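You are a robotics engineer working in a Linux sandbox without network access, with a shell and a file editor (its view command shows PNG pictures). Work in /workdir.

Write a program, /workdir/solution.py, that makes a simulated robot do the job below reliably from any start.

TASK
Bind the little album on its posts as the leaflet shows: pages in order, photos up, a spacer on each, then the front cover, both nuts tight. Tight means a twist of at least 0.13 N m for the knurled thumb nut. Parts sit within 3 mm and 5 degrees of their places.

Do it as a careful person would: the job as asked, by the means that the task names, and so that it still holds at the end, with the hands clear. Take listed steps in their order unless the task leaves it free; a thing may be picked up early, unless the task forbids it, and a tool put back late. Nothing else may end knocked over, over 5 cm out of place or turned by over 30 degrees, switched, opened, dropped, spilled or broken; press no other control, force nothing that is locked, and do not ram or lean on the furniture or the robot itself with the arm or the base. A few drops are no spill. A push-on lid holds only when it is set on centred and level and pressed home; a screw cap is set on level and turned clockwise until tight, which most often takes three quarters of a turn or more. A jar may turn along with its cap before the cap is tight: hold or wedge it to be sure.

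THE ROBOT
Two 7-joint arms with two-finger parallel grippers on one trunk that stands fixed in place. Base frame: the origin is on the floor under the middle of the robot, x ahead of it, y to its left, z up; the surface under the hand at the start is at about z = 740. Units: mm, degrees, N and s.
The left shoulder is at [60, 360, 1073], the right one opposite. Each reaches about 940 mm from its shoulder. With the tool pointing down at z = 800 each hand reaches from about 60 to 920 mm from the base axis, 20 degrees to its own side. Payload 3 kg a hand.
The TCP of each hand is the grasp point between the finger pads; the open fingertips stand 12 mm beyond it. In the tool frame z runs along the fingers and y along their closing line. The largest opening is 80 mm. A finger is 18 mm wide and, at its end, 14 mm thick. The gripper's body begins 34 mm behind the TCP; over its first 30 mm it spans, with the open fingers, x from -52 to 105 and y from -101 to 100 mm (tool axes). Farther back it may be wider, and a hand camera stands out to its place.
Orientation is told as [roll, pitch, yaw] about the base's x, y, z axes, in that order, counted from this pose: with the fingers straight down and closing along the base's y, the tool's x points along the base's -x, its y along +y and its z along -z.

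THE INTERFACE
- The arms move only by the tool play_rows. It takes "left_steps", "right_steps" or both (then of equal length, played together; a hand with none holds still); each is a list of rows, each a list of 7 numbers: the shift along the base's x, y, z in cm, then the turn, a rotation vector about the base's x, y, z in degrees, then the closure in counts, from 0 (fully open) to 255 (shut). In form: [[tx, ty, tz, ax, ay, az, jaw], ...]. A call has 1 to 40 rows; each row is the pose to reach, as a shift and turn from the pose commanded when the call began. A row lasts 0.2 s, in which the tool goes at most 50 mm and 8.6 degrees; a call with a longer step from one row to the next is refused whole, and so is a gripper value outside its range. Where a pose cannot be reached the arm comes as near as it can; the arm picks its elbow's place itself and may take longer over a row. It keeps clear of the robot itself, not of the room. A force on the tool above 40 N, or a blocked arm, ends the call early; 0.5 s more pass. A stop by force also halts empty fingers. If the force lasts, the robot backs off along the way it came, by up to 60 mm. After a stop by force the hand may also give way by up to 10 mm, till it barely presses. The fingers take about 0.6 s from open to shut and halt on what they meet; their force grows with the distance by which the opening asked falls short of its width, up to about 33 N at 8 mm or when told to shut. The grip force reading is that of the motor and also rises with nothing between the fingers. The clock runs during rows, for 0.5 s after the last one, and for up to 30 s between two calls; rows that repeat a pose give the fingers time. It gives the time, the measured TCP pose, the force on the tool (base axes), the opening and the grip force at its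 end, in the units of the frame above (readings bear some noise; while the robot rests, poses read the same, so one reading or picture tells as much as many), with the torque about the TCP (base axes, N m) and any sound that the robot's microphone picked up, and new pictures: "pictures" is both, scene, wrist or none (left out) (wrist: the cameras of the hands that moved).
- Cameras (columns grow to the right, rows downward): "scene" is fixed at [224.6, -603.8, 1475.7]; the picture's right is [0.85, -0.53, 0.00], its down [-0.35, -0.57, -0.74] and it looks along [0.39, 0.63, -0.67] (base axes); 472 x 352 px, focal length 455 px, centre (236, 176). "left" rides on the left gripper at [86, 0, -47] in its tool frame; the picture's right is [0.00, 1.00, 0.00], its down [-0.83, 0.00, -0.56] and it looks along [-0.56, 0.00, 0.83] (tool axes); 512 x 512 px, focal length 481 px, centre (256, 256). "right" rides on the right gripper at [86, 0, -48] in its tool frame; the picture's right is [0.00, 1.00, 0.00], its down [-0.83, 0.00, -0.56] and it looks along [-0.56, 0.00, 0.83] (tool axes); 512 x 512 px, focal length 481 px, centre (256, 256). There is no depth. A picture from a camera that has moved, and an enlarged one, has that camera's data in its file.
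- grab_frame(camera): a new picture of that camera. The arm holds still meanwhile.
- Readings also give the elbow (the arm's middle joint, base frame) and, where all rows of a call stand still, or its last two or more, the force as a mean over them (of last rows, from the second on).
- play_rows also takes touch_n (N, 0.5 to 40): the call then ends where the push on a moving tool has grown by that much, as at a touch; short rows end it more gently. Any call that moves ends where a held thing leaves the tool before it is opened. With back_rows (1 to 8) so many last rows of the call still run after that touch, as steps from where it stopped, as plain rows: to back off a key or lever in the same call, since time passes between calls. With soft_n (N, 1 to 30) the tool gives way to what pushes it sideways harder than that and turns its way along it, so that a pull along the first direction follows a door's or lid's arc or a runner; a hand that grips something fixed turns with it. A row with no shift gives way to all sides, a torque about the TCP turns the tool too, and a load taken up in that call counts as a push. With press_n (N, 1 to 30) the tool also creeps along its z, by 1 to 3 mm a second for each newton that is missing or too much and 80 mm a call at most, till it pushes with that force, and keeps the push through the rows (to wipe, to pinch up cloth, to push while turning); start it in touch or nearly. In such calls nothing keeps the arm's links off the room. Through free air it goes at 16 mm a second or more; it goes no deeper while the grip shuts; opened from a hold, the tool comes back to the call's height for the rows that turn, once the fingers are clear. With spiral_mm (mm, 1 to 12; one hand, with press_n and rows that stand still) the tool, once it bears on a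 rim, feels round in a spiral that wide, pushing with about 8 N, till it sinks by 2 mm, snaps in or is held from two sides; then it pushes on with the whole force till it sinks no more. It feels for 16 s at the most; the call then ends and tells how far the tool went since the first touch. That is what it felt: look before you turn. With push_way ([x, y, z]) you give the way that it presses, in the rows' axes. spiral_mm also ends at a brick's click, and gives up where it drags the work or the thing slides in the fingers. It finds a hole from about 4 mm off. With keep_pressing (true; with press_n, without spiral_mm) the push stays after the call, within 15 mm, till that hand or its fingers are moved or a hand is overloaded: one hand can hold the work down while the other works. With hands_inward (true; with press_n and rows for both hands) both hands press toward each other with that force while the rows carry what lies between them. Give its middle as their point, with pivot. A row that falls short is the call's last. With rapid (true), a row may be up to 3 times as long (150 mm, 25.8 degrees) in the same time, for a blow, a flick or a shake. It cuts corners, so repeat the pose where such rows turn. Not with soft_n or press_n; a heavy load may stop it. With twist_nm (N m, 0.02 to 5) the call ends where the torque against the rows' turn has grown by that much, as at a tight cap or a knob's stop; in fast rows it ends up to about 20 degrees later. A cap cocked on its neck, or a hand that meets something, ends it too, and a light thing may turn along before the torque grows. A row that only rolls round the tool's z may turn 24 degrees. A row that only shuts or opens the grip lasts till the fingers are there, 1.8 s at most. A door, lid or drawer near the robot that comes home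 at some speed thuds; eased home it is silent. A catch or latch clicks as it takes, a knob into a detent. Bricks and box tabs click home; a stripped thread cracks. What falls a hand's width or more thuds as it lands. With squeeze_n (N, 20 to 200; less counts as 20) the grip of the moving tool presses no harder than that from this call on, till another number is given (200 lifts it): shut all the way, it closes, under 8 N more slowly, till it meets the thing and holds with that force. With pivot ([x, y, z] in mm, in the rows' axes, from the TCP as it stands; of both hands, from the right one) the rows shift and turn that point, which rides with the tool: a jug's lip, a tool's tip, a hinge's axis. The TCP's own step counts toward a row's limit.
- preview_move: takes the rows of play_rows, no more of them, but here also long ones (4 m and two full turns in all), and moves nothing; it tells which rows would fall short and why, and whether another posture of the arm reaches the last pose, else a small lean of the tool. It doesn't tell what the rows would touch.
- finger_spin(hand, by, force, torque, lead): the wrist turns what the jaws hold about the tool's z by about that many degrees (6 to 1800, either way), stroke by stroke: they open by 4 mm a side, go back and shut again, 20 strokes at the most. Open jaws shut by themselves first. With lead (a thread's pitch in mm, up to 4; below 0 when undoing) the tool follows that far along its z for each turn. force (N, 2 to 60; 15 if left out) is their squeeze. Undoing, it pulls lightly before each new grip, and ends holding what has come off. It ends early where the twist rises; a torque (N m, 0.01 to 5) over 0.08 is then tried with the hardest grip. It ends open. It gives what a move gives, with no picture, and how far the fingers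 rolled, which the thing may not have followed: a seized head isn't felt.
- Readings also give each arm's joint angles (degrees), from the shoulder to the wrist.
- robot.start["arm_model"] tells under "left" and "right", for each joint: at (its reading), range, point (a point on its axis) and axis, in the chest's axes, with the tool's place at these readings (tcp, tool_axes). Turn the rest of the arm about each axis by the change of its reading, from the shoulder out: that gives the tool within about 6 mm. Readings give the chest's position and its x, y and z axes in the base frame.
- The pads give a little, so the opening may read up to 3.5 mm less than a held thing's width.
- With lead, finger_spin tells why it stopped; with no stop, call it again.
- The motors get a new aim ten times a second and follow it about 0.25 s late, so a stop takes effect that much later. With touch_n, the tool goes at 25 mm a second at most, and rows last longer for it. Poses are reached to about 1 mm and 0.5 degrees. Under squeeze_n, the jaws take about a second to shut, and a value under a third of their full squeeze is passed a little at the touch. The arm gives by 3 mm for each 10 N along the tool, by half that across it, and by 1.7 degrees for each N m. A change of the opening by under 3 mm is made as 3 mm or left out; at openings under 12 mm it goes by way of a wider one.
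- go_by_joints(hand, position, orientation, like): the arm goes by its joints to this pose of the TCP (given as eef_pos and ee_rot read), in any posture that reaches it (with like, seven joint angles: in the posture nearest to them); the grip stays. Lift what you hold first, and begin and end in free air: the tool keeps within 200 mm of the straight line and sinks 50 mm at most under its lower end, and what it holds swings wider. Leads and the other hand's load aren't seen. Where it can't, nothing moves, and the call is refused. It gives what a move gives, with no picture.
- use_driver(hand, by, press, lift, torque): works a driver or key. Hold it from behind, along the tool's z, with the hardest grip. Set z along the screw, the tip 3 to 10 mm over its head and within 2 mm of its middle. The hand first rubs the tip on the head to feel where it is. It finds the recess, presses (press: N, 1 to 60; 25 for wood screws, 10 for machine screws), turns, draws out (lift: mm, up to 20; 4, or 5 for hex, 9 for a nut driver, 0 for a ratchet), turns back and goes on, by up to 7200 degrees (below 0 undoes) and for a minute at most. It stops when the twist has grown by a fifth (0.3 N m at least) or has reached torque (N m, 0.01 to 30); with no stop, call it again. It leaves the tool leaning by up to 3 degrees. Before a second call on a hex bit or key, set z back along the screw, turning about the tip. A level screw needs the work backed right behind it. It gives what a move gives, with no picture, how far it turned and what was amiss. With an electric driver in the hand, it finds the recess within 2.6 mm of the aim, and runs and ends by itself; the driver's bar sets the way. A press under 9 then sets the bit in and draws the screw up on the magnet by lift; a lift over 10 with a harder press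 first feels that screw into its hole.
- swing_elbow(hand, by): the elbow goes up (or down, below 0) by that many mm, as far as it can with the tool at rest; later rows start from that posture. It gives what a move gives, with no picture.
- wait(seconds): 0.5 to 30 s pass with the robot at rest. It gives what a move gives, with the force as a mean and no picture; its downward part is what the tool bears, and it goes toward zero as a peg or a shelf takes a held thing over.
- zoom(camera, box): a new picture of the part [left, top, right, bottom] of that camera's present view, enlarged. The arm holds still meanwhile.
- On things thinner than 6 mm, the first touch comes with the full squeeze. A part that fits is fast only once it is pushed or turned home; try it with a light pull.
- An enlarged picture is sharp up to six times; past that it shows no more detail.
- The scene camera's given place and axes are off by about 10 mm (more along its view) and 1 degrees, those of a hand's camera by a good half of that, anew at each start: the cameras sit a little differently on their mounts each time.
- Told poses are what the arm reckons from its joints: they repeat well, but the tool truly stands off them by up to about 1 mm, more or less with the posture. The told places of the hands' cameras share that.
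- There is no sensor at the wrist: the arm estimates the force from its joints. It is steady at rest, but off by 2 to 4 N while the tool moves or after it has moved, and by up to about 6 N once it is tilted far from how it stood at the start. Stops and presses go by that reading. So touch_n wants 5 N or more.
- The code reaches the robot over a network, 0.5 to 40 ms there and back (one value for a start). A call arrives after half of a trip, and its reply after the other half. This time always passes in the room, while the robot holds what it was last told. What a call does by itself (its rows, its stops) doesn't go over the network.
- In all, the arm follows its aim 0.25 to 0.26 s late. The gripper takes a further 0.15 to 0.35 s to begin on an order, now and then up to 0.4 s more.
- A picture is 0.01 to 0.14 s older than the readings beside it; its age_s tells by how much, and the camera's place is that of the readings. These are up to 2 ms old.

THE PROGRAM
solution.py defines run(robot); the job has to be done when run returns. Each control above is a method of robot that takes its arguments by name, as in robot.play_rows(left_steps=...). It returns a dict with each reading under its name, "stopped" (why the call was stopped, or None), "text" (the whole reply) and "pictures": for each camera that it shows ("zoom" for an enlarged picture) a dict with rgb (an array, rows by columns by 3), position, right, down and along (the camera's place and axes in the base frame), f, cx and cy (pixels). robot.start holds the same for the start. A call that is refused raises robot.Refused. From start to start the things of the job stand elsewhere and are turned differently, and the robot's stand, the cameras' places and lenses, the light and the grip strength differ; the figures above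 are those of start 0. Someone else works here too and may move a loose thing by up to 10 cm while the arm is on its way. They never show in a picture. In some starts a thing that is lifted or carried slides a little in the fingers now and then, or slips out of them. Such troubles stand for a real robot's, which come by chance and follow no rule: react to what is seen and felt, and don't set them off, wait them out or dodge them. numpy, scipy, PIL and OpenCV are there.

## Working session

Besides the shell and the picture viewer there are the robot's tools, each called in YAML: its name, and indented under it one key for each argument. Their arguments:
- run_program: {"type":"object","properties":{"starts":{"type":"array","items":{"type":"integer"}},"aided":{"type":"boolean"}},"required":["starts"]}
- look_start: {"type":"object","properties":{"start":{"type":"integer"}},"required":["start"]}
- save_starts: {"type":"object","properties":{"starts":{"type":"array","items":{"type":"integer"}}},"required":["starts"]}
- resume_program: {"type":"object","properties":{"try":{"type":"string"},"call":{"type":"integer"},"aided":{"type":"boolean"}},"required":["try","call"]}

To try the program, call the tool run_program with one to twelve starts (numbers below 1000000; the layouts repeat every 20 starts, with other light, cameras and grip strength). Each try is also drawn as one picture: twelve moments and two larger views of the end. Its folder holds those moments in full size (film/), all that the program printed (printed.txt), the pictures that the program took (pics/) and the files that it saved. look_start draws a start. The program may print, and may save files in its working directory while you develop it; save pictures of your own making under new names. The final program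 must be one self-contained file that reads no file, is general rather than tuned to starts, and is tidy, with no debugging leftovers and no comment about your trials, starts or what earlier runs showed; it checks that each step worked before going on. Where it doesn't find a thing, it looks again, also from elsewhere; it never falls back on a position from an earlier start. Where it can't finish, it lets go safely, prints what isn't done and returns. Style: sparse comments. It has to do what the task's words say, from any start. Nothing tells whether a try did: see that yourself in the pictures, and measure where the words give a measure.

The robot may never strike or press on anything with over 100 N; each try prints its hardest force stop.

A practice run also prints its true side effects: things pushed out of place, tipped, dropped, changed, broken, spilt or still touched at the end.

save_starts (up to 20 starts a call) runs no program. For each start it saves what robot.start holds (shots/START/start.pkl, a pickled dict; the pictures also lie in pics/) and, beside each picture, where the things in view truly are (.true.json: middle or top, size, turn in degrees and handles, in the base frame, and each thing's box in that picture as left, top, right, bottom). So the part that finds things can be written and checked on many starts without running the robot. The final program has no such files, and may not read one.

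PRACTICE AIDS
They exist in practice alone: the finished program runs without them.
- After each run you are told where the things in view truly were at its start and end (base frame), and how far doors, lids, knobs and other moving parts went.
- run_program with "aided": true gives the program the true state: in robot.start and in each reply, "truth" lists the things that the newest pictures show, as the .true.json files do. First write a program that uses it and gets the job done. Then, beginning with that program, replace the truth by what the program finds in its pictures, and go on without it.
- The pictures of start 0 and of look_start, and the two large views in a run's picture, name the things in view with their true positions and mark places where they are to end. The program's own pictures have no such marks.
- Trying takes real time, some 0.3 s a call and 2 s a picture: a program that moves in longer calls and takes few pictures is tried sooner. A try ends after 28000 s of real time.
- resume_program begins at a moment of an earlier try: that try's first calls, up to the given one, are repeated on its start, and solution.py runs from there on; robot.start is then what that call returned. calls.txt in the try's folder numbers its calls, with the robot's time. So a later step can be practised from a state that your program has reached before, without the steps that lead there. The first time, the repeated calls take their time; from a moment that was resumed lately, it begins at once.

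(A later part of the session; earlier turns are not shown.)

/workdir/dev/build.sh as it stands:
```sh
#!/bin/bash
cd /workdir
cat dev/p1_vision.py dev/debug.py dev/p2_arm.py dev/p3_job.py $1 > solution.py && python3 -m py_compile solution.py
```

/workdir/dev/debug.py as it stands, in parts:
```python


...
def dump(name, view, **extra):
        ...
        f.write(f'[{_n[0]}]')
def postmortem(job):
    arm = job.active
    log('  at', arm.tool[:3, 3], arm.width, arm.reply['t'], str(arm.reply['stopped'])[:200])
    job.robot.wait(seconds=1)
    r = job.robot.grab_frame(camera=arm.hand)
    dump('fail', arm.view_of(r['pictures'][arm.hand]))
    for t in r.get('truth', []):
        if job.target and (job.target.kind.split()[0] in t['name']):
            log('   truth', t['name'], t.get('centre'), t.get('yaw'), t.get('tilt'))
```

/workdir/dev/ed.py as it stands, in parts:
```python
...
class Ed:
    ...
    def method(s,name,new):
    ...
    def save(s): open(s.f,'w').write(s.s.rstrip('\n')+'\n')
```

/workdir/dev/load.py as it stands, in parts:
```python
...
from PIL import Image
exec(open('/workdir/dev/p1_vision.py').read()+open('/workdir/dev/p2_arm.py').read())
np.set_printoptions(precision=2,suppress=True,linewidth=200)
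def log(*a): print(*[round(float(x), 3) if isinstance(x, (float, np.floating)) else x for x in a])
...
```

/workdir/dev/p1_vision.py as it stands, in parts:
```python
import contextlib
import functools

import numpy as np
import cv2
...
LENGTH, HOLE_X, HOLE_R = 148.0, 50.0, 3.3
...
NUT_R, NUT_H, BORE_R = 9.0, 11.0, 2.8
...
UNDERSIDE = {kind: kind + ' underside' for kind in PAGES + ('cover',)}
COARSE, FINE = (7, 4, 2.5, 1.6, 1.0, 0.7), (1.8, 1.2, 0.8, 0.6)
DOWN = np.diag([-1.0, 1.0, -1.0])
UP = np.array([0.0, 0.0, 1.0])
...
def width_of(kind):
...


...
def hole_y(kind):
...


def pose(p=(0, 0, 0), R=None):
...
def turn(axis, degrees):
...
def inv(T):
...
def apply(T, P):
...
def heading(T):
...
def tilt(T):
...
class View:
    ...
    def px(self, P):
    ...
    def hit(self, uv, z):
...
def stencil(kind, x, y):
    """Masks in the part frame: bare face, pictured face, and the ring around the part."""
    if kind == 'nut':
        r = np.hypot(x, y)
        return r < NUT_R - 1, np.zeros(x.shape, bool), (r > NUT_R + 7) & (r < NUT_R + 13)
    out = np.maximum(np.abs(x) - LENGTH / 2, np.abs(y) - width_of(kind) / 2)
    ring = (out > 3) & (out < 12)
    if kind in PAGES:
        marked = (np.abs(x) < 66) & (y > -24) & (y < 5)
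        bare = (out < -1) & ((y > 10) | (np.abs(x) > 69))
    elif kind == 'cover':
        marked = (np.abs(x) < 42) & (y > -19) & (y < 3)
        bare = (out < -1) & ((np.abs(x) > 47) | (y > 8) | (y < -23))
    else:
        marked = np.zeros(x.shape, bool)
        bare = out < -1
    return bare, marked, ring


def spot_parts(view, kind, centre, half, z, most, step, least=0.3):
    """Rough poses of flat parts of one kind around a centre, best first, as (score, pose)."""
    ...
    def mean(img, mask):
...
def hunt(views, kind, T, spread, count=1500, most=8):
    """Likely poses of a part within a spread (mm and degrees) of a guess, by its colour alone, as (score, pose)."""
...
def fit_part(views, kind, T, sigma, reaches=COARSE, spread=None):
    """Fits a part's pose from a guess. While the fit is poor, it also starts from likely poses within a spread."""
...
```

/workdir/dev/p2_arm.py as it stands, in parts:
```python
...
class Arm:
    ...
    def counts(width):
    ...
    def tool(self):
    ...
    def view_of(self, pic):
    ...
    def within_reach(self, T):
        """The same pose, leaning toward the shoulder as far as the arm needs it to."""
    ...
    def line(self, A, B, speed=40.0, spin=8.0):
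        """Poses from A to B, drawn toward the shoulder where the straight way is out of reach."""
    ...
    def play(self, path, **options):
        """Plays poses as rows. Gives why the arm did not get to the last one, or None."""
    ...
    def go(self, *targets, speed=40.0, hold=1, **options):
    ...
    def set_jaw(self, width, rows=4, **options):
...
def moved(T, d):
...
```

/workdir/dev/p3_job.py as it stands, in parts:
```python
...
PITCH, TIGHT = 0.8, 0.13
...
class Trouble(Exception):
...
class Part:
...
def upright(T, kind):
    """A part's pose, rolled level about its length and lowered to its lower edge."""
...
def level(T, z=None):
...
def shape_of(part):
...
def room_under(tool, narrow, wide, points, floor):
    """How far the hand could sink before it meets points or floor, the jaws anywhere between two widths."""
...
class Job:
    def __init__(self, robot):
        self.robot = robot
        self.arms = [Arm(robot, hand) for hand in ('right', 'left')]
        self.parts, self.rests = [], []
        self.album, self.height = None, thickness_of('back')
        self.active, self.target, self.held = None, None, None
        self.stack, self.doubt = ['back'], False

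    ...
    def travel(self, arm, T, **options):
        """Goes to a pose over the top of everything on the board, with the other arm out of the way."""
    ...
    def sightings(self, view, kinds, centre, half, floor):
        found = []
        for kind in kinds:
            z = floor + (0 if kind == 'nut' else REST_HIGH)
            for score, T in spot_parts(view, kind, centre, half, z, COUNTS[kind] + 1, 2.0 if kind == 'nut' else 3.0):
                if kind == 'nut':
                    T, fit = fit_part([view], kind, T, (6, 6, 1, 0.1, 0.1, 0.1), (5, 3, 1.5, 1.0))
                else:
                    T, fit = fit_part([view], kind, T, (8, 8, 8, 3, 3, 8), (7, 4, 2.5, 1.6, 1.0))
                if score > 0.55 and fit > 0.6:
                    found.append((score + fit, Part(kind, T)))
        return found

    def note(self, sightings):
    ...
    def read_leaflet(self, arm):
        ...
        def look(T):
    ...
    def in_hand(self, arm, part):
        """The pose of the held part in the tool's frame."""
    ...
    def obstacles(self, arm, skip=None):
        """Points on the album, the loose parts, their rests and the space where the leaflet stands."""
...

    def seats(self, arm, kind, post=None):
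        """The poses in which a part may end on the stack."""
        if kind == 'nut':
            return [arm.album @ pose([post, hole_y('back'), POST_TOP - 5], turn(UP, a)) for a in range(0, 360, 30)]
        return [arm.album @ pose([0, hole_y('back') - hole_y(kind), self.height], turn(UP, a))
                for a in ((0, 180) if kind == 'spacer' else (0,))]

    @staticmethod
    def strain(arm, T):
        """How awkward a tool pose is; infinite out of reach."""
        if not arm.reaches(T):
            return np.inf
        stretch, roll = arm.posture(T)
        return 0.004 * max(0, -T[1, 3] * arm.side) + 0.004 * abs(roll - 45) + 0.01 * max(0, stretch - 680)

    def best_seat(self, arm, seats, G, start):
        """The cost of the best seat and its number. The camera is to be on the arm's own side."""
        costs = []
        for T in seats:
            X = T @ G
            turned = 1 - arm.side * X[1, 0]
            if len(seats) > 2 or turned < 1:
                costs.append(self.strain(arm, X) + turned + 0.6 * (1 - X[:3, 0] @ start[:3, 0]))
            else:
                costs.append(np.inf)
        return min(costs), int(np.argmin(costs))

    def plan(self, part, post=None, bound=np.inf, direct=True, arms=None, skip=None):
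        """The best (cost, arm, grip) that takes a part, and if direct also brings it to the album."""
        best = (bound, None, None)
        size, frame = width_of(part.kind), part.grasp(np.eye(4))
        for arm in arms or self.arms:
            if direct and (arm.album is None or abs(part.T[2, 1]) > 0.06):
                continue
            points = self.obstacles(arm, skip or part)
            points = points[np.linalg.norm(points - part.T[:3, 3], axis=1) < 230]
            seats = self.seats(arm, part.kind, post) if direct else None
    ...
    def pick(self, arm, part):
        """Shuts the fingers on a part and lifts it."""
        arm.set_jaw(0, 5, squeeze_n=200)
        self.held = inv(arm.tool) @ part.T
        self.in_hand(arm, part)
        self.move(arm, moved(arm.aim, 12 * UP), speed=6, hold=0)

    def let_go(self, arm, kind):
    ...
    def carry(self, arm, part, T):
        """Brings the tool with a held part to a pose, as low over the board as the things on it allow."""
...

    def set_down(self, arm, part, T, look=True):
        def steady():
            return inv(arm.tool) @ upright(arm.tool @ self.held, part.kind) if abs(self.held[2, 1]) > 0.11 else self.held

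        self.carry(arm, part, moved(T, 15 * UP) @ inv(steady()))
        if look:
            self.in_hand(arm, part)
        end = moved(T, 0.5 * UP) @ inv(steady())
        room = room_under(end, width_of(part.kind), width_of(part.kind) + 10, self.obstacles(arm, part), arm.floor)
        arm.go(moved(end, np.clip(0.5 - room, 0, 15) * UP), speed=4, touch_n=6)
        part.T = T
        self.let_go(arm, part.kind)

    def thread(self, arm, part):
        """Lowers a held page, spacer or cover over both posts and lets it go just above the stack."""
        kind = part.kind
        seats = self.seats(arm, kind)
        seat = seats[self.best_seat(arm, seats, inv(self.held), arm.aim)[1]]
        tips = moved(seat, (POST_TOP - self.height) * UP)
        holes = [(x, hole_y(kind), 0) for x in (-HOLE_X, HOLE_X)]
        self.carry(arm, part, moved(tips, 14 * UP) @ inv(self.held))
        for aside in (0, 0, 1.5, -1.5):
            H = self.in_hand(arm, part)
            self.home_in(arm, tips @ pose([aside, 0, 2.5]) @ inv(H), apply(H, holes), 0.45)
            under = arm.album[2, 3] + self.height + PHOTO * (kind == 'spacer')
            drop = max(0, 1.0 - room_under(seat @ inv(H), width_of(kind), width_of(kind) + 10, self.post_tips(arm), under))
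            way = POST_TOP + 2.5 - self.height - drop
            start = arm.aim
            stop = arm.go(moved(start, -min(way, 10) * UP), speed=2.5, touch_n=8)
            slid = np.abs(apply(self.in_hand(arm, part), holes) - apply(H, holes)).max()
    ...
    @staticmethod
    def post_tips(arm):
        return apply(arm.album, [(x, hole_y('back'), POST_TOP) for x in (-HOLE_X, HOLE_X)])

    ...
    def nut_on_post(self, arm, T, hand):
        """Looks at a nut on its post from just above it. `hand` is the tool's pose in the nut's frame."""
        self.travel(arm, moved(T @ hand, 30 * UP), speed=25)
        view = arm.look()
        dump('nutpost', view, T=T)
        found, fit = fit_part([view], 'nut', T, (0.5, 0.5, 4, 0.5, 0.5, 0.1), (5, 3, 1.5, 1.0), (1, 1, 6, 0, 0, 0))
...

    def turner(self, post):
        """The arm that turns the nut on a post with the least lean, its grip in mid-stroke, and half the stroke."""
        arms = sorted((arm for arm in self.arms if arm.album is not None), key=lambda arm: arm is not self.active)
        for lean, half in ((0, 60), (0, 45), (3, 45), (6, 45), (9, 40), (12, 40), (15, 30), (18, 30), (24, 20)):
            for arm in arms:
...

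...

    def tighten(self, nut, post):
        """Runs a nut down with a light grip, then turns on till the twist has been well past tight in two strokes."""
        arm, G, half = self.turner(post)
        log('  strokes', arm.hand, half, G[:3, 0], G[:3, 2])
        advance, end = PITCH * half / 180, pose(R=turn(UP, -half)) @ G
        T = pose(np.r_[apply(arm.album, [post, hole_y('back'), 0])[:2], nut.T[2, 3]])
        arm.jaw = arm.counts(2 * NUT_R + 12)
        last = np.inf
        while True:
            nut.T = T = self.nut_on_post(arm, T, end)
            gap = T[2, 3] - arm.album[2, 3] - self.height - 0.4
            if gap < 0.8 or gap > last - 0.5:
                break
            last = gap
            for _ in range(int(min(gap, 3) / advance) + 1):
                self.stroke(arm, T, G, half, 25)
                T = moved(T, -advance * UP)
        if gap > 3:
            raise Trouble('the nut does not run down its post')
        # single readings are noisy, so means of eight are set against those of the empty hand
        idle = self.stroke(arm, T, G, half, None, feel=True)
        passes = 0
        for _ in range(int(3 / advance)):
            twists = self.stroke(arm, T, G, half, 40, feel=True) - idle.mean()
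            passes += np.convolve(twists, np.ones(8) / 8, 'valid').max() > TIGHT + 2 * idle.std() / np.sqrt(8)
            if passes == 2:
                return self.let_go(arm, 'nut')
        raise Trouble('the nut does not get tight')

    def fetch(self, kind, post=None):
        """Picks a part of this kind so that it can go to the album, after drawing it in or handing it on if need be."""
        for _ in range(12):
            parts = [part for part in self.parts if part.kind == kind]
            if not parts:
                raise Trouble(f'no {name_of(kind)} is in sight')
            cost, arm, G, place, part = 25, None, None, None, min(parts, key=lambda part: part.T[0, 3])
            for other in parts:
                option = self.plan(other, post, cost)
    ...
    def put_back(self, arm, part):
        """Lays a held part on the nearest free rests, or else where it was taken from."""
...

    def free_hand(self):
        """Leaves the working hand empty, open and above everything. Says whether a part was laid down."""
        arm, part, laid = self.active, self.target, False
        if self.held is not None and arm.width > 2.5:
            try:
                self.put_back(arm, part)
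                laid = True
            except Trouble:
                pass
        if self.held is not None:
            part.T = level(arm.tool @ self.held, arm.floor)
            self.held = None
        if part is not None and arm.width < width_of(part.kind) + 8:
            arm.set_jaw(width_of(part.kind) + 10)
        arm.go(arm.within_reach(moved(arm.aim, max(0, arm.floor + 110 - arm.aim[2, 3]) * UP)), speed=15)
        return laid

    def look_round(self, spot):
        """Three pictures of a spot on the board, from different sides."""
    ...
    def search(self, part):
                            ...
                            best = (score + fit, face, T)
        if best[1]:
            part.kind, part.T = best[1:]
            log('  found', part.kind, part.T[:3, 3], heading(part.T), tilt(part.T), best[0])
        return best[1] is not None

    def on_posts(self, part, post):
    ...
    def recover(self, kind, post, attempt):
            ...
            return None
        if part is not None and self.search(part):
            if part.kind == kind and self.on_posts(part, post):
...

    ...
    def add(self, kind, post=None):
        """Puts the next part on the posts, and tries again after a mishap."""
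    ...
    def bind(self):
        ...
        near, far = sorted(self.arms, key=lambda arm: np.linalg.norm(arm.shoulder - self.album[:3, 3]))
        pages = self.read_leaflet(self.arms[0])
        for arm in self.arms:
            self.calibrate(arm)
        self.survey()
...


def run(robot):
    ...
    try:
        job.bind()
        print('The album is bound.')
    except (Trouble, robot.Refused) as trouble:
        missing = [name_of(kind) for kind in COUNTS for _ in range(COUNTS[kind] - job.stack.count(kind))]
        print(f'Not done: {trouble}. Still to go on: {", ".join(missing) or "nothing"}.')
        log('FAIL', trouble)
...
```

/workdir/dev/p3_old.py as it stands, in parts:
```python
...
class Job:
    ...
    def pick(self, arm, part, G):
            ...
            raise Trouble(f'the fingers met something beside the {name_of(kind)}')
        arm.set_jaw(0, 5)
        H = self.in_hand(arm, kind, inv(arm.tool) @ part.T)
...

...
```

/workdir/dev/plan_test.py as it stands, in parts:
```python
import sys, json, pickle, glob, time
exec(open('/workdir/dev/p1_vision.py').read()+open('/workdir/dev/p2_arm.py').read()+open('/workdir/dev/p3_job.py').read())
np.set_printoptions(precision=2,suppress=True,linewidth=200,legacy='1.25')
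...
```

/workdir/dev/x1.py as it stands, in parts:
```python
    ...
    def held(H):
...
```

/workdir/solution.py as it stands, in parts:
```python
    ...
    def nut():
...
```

```bash
cd /workdir; python3 - <<'E'
import sys; sys.path.insert(0,'dev'); from ed import Ed
e=Ed('p3_job.py')
e.sub("for lean, half in ((0, 60), (0, 45),","for lean, half in ((0, 75), (0, 60), (0, 45),")
e.method('stroke','''    @staticmethod
    def stroke(arm, T, G, half, shut=True, feel=False):
        """Goes back round a nut, grips it and turns clockwise. Feeling, it gives the twist and opening at each step."""
        def arc(start, step):
            return [T @ pose(R=turn(UP, a)) @ G for a in np.linspace(start, -start, int(2 * half / step) + 2)]

        step = 240 / (12 + tilt(G))
        arm.jaw = arm.counts(2 * NUT_R + 10)
        stop = arm.play([arm.aim] + arm.line(arm.aim, arc(half, step)[0], spin=step) if feel else arc(-half, step), rapid=True)
        if shut and not stop:
            arm.jaw = arm.counts(0)
        readings = []
        for rows in [[X] for X in arc(half, 3)] if feel else [arc(half, step)]:
            stop = stop or arm.play(rows, rapid=True)
            readings.append((arm.reply[arm.hand + '_torque'][2], arm.width))
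        if stop:
            raise Trouble(f'the {arm.hand} arm stopped: {stop[:110]}')
        if shut and abs(arm.width + 1.5 - 2 * NUT_R) > 3:
            raise Trouble('the nut is not in the fingers')
        return np.array(readings).T
''')
e.sub("""stop = arm.play([arm.aim] + arm.line(arm.aim, arc(half, step)[0], spin=step) if feel else arc(-half, step), rapid=True)""",
"""back = np.linspace(heading(inv(T) @ arm.aim @ inv(G)), half, int(2 * half / step) + 3)
        stop = arm.play([arm.aim] + [T @ pose(R=turn(UP, a)) @ G for a in back[1:]], rapid=True)""")
e.method('stroke','''    @staticmethod
    def stroke(arm, T, G, half, shut=True, feel=False):
        """Goes back round a nut, grips it and turns clockwise. Feeling, it gives the twist and opening at each step."""
        def arc(start, end, step):
            return [T @ pose(R=turn(UP, a)) @ G for a in np.linspace(start, end, int(abs(end - start) / step) + 2)]

        step = 240 / (12 + tilt(G))
        arm.jaw = arm.counts(2 * NUT_R + 10)
        stop = arm.play([arm.aim] + arc(heading(inv(T) @ arm.aim @ inv(G)), half, step)[1:], rapid=True)
        if shut and not stop:
            arm.jaw = arm.counts(0)
        readings = []
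        for rows in [[X] for X in arc(half, -half, 3)] if feel else [arc(half, -half, step)]:
            stop = stop or arm.play(rows, rapid=True)
            readings.append((arm.reply[arm.hand + '_torque'][2], arm.width))
        log('    stroke', half, arm.width, arm.force, arm.reply[arm.hand + '_grip_force'], arm.reply['t'], *(np.array(readings).T if feel else ()))
        if stop:
            raise Trouble(f'the {arm.hand} arm stopped: {stop[:110]}')
        if shut and abs(arm.width + 1.5 - 2 * NUT_R) > 3:
            raise Trouble('the nut is not in the fingers')
        return np.array(readings).T
''')
e.sub("""        self.travel(arm, moved(T @ hand, 30 * UP), speed=25)
        view = arm.look()
        dump('nutpost'""","""        arm.set_jaw(2 * NUT_R + 12, 1)
        self.travel(arm, moved(T @ hand, 30 * UP), speed=25)
        view = arm.look()
        dump('nutpost'""")
e.method('tighten','''    def tighten(self, nut, post):
        """Runs a nut down and turns on till the pads slip round it. Notes the twist that it then holds against."""
        arm, G, half = self.turner(post)
        log('  strokes', arm.hand, half, G[:3, 0], G[:3, 2])
        advance, end = PITCH * half / 180, pose(R=turn(UP, -half)) @ G
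        T = pose(np.r_[apply(arm.album, [post, hole_y('back'), 0])[:2], nut.T[2, 3]])
        last = np.inf
        while True:
            nut.T = T = self.nut_on_post(arm, T, end)
            gap = T[2, 3] - arm.album[2, 3] - self.height - 0.4
            if gap < 0.8 or gap > last - 0.5:
                break
            last = gap
            for _ in range(int(min(gap, 3.2) / advance) + 1):
                self.stroke(arm, T, G, half)
                T = moved(T, -advance * UP)
        if gap > 3:
            raise Trouble('the nut does not run down its post')
        # The twist is noisy, so many readings are set against those of the empty hand. Those count at which the
        # knurl spreads the slipping jaws.
        idle = self.stroke(arm, T, G, min(half, 40), shut=False, feel=True)[0]
        bearing, slips = [], 0
        for _ in range(12):
            for _ in range(1 if slips else int(0.7 / advance) + 1):
                self.stroke(arm, T, G, half)
            twists, widths = self.stroke(arm, T, G, min(half, 30), feel=True)[:, 1:]
            if (np.diff(widths) > 0).any() and (np.diff(widths) < 0).any():
                slips += 1
                bearing += list(twists[np.gradient(widths) > 0] - idle.mean())
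                doubt = idle.std() * np.sqrt(1 / len(bearing) + 1 / len(idle))
                log('  twist', np.mean(bearing), doubt, len(bearing))
                if slips == 5 or np.mean(bearing) - 1.5 * doubt > TIGHT:
                    self.twists[post] = np.mean(bearing)
                    return self.let_go(arm, 'nut')
        raise Trouble('the nut does not get tight')
''')
e.sub("arm.set_jaw(0, 5, squeeze_n=200)","arm.set_jaw(0, 5)")
e.sub("self.stack, self.doubt = ['back'], False","self.stack, self.twists, self.doubt = ['back'], {}, False")
# never take mounted parts for loose ones
e.sub("""                if score > 0.55 and fit > 0.6:
                    found.append((score + fit, Part(kind, T)))
        return found
""","""                if score > 0.55 and fit > 0.6 and not (kind == 'nut' and self.behind_post(view, T)):
                    found.append((score + fit, Part(kind, T)))
        return found

    def behind_post(self, view, T):
        \"\"\"Whether a spot is seen in line with the tip of a post.\"\"\"
        if self.album is None:
            return False
        tips = self.post_tips(self.album)
        return np.linalg.norm(view.hit(view.px(apply(T, [0, 0, NUT_H / 2])), tips[0, 2] - 4) - tips, axis=1).min() < 16
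""")
e.sub("""    def post_tips(arm):
        return apply(arm.album,""","""    def post_tips(album):
        return apply(album,""")
e.sub("self.post_tips(arm)","self.post_tips(arm.album)",2)
e.method('free_hand','''    def free_hand(self):
        """Leaves the working hand empty, open and above everything. Says whether a part was laid down."""
        arm, part, laid = self.active, self.target, False
        if self.held is not None:
            arm.set_jaw(0, 3)
        if self.held is not None and arm.width > 2.5:
            with contextlib.suppress(Trouble):
                self.put_back(arm, part)
                laid = True
        if self.held is not None:
            part.T = level(arm.tool @ self.held, arm.floor)
            self.held = None
        if part is not None and arm.width < width_of(part.kind) + 8:
            arm.set_jaw(width_of(part.kind) + 10)
        arm.go(arm.within_reach(moved(arm.aim, max(0, arm.floor + 110 - arm.aim[2, 3]) * UP)), speed=15)
        return laid
''')
e.method('search','''    def guesses(self, views, kind, around, floor):
        """Rough poses of a part that may lie anyhow near a place, as (score, face, pose)."""
        for face in (kind, UNDERSIDE[kind]) if kind in UNDERSIDE else (kind,):
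            seeds = [T for _, T in spot_parts(views[0], face, around[:3, 3], 150, floor + 5, 4, 3.0, 0.12)]
            for seed in seeds + [around]:
                if kind != 'nut':
                    for score, T in hunt(views, face, level(seed, floor + 30), (35, 35, 32, 55, 45, 180), 12000, 4):
                        yield score, face, T
                    continue
                for score, T in hunt(views, face, level(seed, floor + 30), (30, 30, 32, 0, 0, 0), 4000, 2):
                    yield score, face, T
                    for angle in range(0, 180, 20):
                        yield score, face, T @ pose(NUT_H / 2 * UP, turn(UP, angle) @ turn([0, 1, 0], 90)) @ pose(-NUT_H / 2 * UP)

    def search(self, part, post):
        """Looks for a part in any pose around where it was last known. Says whether it was found."""
        arm, views = self.look_round(part.T[:3, 3])
        kind = part.kind.split()[0]
        known = [other.T[:3, 3] for other in self.parts if other is not part and other.kind == kind]
        known += [tip for x, tip in zip((-HOLE_X, HOLE_X), self.post_tips(self.album)) if kind == 'nut' and x != post]

        def fresh(T):
            x, y, z = apply(inv(self.album), T[:3, 3])
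            buried = abs(x) < 60 and abs(y) < 26 and z < self.height - 3.5
            return not buried and all(np.linalg.norm(T[:3, 3] - p) > 14 for p in known)

        best = (0.0, None, None)
        for score, face, T in self.guesses(views, kind, part.T, arm.floor):
            if score > 0.4 and score + 1 > best[0] and fresh(T):
                T, fit = fit_part(views, face, T, (8, 8, 8, 8, 8, 8), COARSE[kind == 'nut':])
                if fit > 0.45 and score + fit > best[0] and fresh(T):
                    best = (score + fit, face, T)
        if best[1]:
            part.kind, part.T = best[1:]
            if kind == 'nut' and part.T[2, 2] < 0:
                part.T = part.T @ pose(NUT_H * UP, turn([1, 0, 0], 180))
            log('  found', part.kind, part.T[:3, 3], heading(part.T), tilt(part.T), best[0])
        return best[1] is not None
''')
e.sub("self.search(part):","self.search(part, post):")
e.sub("""    def fetch(self, kind, post=None):""",'''    def stand_up(self, nut):
        """Takes a nut that lies on its side, turns it most of the way upright and lets it tip onto its face."""
        centre, axis = apply(nut.T, NUT_H / 2 * UP), nut.T[:3, 2]
        options = []
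        for arm in self.arms:
            points = self.obstacles(arm, nut)
            for flip, lean, aside in itertools.product((0, 180), (18, 12, 6), (0, 12, -12)):
                R = turn(UP, np.degrees(np.arctan2(axis[1], axis[0])) + flip + aside) @ turn([0, 1, 0], -lean) @ DOWN
                T = pose(centre - 7.5 * R[:, 2], R)
                if room_under(T, 20, 30, points, arm.floor) > 0.3:
                    options.append((self.strain(arm, T) - 0.1 * lean + 0.1 * abs(aside), arm, T))
        cost, arm, grip = min(options, key=lambda option: option[0], default=(np.inf, None, None))
        if cost == np.inf:
            raise Trouble('the nut lies on its side out of reach')
        points, options = self.obstacles(arm, nut), []
        for x, y, yaw in itertools.product((-110, -80), range(-120, 121, 40), range(0, 360, 30)):
            R = turn(UP, yaw) @ turn([0, 1, 0], 36) @ DOWN
            T = pose(level(self.album, arm.floor)[:3, 3] + [x, y, 12] - 7.5 * R[:, 2], R)
            if np.linalg.norm((points - T[:3, 3])[:, :2], axis=1).min() > 22:
                lift = max(0, 0.5 - room_under(T, 18, 30, points, arm.floor))
                options.append((self.strain(arm, T) + lift + 0.5 * (1 - R[:, 1] @ grip[:3, 1]), moved(T, lift * UP)))
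        cost, end = min(options, key=lambda option: option[0], default=(np.inf, None))
        log('stand up', arm.hand, grip[:3, 3], grip[:3, 2], cost, end if end is None else end[:3, 3])
        if cost == np.inf:
            raise Trouble('there is no room to stand the nut up')
        self.target, arm.jaw = nut, arm.counts(30)
        self.travel(arm, moved(grip, 40 * UP))
        T, fit = fit_part([arm.look()], 'nut', nut.T, (3, 3, 3, 5, 5, 0.1), COARSE[1:])
        if fit < 0.4:
            raise Trouble('the nut is not where it was')
        arm.go(moved(grip, (apply(T, NUT_H / 2 * UP) - centre) * [1, 1, 0]), speed=6, touch_n=8)
        arm.set_jaw(0, 5)
        if abs(arm.width + 1.5 - 2 * NUT_R) > 3:
            raise Trouble('the nut is not in the fingers')
        self.held = inv(arm.tool) @ T
        self.carry(arm, nut, moved(end, 10 * UP))
        arm.go(end, speed=4, touch_n=6)
        nut.T = pose(apply(end, 7.5 * UP) * [1, 1, 0] + arm.floor * UP)
        self.let_go(arm, 'nut')
        if not self.search(nut, None):
            raise Trouble('the nut is not where it was stood up')

    def fetch(self, kind, post=None):''')
e.sub("""            cost, arm, G, place, part = 25, None, None, None, min(parts, key=lambda part: part.T[0, 3])
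""","""            if kind == 'nut':
                parts = [part for part in parts if tilt(part.T) < 15] or parts[:1]
                if tilt(parts[0].T) >= 15:
                    self.stand_up(parts[0])
                    continue
            cost, arm, G, place, part = 25, None, None, None, min(parts, key=lambda part: part.T[0, 3])
""")
e.sub("""        if best[1]:
            part.kind, part.T = best[1:]
            if kind == 'nut' and part.T[2, 2] < 0:
                part.T = part.T @ pose(NUT_H * UP, turn([1, 0, 0], 180))
""","""        if best[1]:
            part.kind, part.T = best[1:]
            if kind == 'nut' and tilt(part.T) < 15:
                part.T = pose(apply(part.T, NUT_H / 2 * UP) - NUT_H / 2 * UP)
""")
e.sub("""        job.bind()
        print('The album is bound.')
""","""        job.bind()
        print('The album is bound; the nuts hold against', ' and '.join(f'{t:.2f}' for t in job.twists.values()), 'N m.')
        if min(job.twists.values()) < TIGHT:
            print(f'Not sure: a nut was turned till the hardest grip slipped, but its twist read under {TIGHT} N m.')
""")
e.save()
e=Ed('p1_vision.py'); e.sub("import functools\n","import functools\nimport itertools\n"); e.save()
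E
python3 - <<'E'
exec(open('/workdir/dev/load.py').read())
for l in (-18,36):
    R=turn([0,1,0],l)@DOWN; print(l,'camera side (tool x) points',R[:,0])
E
```

```text
-18 camera side (tool x) points [-0.95  0.   -0.31]
36 camera side (tool x) points [-0.81  0.    0.59]
```

```bash
cd /workdir; python3 - <<'E'
import sys; sys.path.insert(0,'dev'); from ed import Ed
e=Ed('p3_job.py')
e.method('set_down','''    def set_down(self, arm, part, T, look=True):
        def resting():
            X = arm.tool @ self.held
            if tilt(self.held) > 30:
                return inv(arm.tool) @ level(X, shape_of(Part(part.kind, X))[:, 2].min())
            return inv(arm.tool) @ upright(X, part.kind) if abs(self.held[2, 1]) > 0.11 else self.held

        self.carry(arm, part, moved(T, 15 * UP) @ inv(resting()))
        if look:
            self.in_hand(arm, part)
        end = moved(T, 0.5 * UP) @ inv(resting())
        room = room_under(end, width_of(part.kind), width_of(part.kind) + 10, self.obstacles(arm, part), arm.floor)
        arm.go(moved(end, np.clip(0.5 - room, 0, 15) * UP), speed=4, touch_n=6)
        part.T = T
        self.let_go(arm, part.kind)
''')
e.sub("""        pages = self.read_leaflet(self.arms[0])
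""","""        pages = self.read_leaflet(self.arms[0])
        self.pages = pages  # DEV
""")
e.save()
s=open('dev/debug.py').read()
s=s[:s.index('def postmortem')]+'''def postmortem(job):
    arm = job.active
    log('  at', arm.tool[:3, 3], arm.width, arm.reply['t'], str(arm.reply['stopped'])[:200])
    t = job.robot.wait(seconds=1)['t']
    r = job.robot.grab_frame(camera=arm.hand)
    dump('fail', arm.view_of(r['pictures'][arm.hand]))
    name = job.target and {'cover': 'front cover'}.get(job.target.kind.split()[0], job.target.kind.split()[0])
    for q in r.get('truth', []):
        if name and name in q['name']:
            log('   truth', q['name'], q.get('centre'), q.get('yaw'), q.get('tilt'))
    d = {k: v for k, v in job.__dict__.items() if k not in ('robot', 'arms', 'active', 'parts', 'rests', 'target')}
    d['_parts'] = [p.__dict__ for p in job.parts]; d['_rests'] = [p.__dict__ for p in job.rests]
    d['_target'] = job.parts.index(job.target) if job.target in job.parts else None
    d['_active'] = job.arms.index(arm)
    d['_arms'] = [{k: v for k, v in a.__dict__.items() if k not in ('robot', 'reply')} for a in job.arms]
    _pickle.dump(d, open(f'state_{t:.1f}.pkl', 'wb'))
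    log(f'   state_{t:.1f}')
'''
open('dev/debug.py','w').write(s)
E
cat > dev/stress.py <<'E'


import os as _os
_start = _os.getcwd()
_rng = None
_carry, _thread, _set_nut, _tighten = Job.carry, Job.thread, Job.set_nut, Job.tighten
_done = set()
def _dropping(f):
    def g(self, arm, part, *a):
        key = len(self.stack)
        self._drop = STRESS[0] and key not in _done and _rng.uniform() < STRESS[0]
        _done.add(key)
        return f(self, arm, part, *a)
    return g
def _carry2(self, arm, part, T):
    if not self.__dict__.get('_drop'):
        return _carry(self, arm, part, T)
    self._drop = False
    play = arm.play
    def cut(path, **o):
        k = int(_rng.uniform(0.15, 1.0) * (len(path) - 3))
        log('DROP', part.kind, k, len(path), path[k][:3, 3])
        play(path[:k]); arm.jaw = arm.counts(width_of(part.kind) + 8)
        play([path[k - 1]] + path[k:k + 2]); arm.jaw = arm.counts(0)
        return 'dropped for practice'
    arm.play = cut
    try:
        _carry(self, arm, part, T)
    finally:
        del arm.play
def _tighten2(self, nut, post):
    if not STRESS[0]:
        return _tighten(self, nut, post)
    self.twists[post] = 1
    self.let_go(self.active, 'nut')
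Job.carry, Job.thread, Job.set_nut, Job.tighten = _carry2, _dropping(_thread), _dropping(_set_nut), _tighten2
STRESS = [0]
_run = run
def run(robot):
    global _rng
    seed = int(abs(robot.start['left_eef_pos'][0] * 10 + robot.start['pictures']['scene']['rgb'].sum()))
    _rng = np.random.default_rng(seed)
    import re
    m = re.search(r'start(\d+)', _start)
    STRESS[0] = 1.0 if not m or int(m.group(1)) >= 1000 else 0
    log('cwd', _start, STRESS)
    _run(robot)
E
dev/build.sh dev/stress.py; grep -l cwd runs/*/log.txt | head -1
```

```text
(no output)
```

```bash
cd /workdir; ls; ls dev; wc -l dev/*.py; cat dev/build.sh; cat dev/stress.py; cat dev/debug.py
```

```text
__pycache__
dev
pics
runs
shots
solution.py
start0
base.py
build.sh
colstat.py
debug.py
ed.py
held_test.py
load.py
mont.py
ortho.py
p1_vision.py
p2_arm.py
p3_job.py
p3_old.py
plan_test.py
show.py
stress.py
t1.py
t2.py
t3.py
t4.py
t5.py
t6.py
t7.py
t8.py
t9.py
x1.py
    30 dev/base.py
    38 dev/colstat.py
    31 dev/debug.py
    14 dev/ed.py
    19 dev/held_test.py
    15 dev/load.py
    12 dev/mont.py
    23 dev/ortho.py
   542 dev/p1_vision.py
   170 dev/p2_arm.py
   951 dev/p3_job.py
   521 dev/p3_old.py
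    38 dev/plan_test.py
    17 dev/show.py
    47 dev/stress.py
    11 dev/t1.py
    42 dev/t2.py
    14 dev/t3.py
    19 dev/t4.py
    40 dev/t5.py
    14 dev/t6.py
    11 dev/t7.py
    16 dev/t8.py
     3 dev/t9.py
    72 dev/x1.py
  2710 total
#!/bin/bash
cd /workdir
cat dev/p1_vision.py dev/debug.py dev/p2_arm.py dev/p3_job.py $1 > solution.py && python3 -m py_compile solution.py


import os as _os
_start = _os.getcwd()
_rng = None
_carry, _thread, _set_nut, _tighten = Job.carry, Job.thread, Job.set_nut, Job.tighten
_done = set()
def _dropping(f):
    def g(self, arm, part, *a):
        key = len(self.stack)
        self._drop = STRESS[0] and key not in _done and _rng.uniform() < STRESS[0]
        _done.add(key)
        return f(self, arm, part, *a)
    return g
def _carry2(self, arm, part, T):
    if not self.__dict__.get('_drop'):
        return _carry(self, arm, part, T)
    self._drop = False
    play = arm.play
    def cut(path, **o):
        k = int(_rng.uniform(0.15, 1.0) * (len(path) - 3))
        log('DROP', part.kind, k, len(path), path[k][:3, 3])
        play(path[:k]); arm.jaw = arm.counts(width_of(part.kind) + 8)
        play([path[k - 1]] + path[k:k + 2]); arm.jaw = arm.counts(0)
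        return 'dropped for practice'
    arm.play = cut
    try:
        _carry(self, arm, part, T)
    finally:
        del arm.play
def _tighten2(self, nut, post):
    if not STRESS[0]:
        return _tighten(self, nut, post)
    self.twists[post] = 1
    self.let_go(self.active, 'nut')
Job.carry, Job.thread, Job.set_nut, Job.tighten = _carry2, _dropping(_thread), _dropping(_set_nut), _tighten2
STRESS = [0]
_run = run
def run(robot):
    global _rng
    seed = int(abs(robot.start['left_eef_pos'][0] * 10 + robot.start['pictures']['scene']['rgb'].sum()))
    _rng = np.random.default_rng(seed)
    import re
    m = re.search(r'start(\d+)', _start)
    STRESS[0] = 1.0 if not m or int(m.group(1)) >= 1000 else 0
    log('cwd', _start, STRESS)
    _run(robot)


import pickle as _pickle
np.set_printoptions(precision=2, suppress=True, linewidth=260, legacy='1.25')
_n = [0]
def log(*a):
    with open('log.txt', 'a') as f:
        print(*[round(float(x), 2) if isinstance(x, (float, np.floating)) else x for x in a], file=f)
def dump(name, view, **extra):
    _n[0] += 1
    d = dict(view.__dict__); d['img'] = np.clip(view.img, 0, 400).astype(np.float16)
    _pickle.dump((d, extra), open(f'v{_n[0]:03d}_{name}.pkl', 'wb'))
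    with open('log.txt', 'a') as f:
        f.write(f'[{_n[0]}]')
def postmortem(job):
    arm = job.active
    log('  at', arm.tool[:3, 3], arm.width, arm.reply['t'], str(arm.reply['stopped'])[:200])
    t = job.robot.wait(seconds=1)['t']
    r = job.robot.grab_frame(camera=arm.hand)
    dump('fail', arm.view_of(r['pictures'][arm.hand]))
    name = job.target and {'cover': 'front cover'}.get(job.target.kind.split()[0], job.target.kind.split()[0])
    for q in r.get('truth', []):
        if name and name in q['name']:
            log('   truth', q['name'], q.get('centre'), q.get('yaw'), q.get('tilt'))
    d = {k: v for k, v in job.__dict__.items() if k not in ('robot', 'arms', 'active', 'parts', 'rests', 'target')}
    d['_parts'] = [p.__dict__ for p in job.parts]; d['_rests'] = [p.__dict__ for p in job.rests]
    d['_target'] = job.parts.index(job.target) if job.target in job.parts else None
    d['_active'] = job.arms.index(arm)
    d['_arms'] = [{k: v for k, v in a.__dict__.items() if k not in ('robot', 'reply')} for a in job.arms]
    _pickle.dump(d, open(f'state_{t:.1f}.pkl', 'wb'))
    log(f'   state_{t:.1f}')
```

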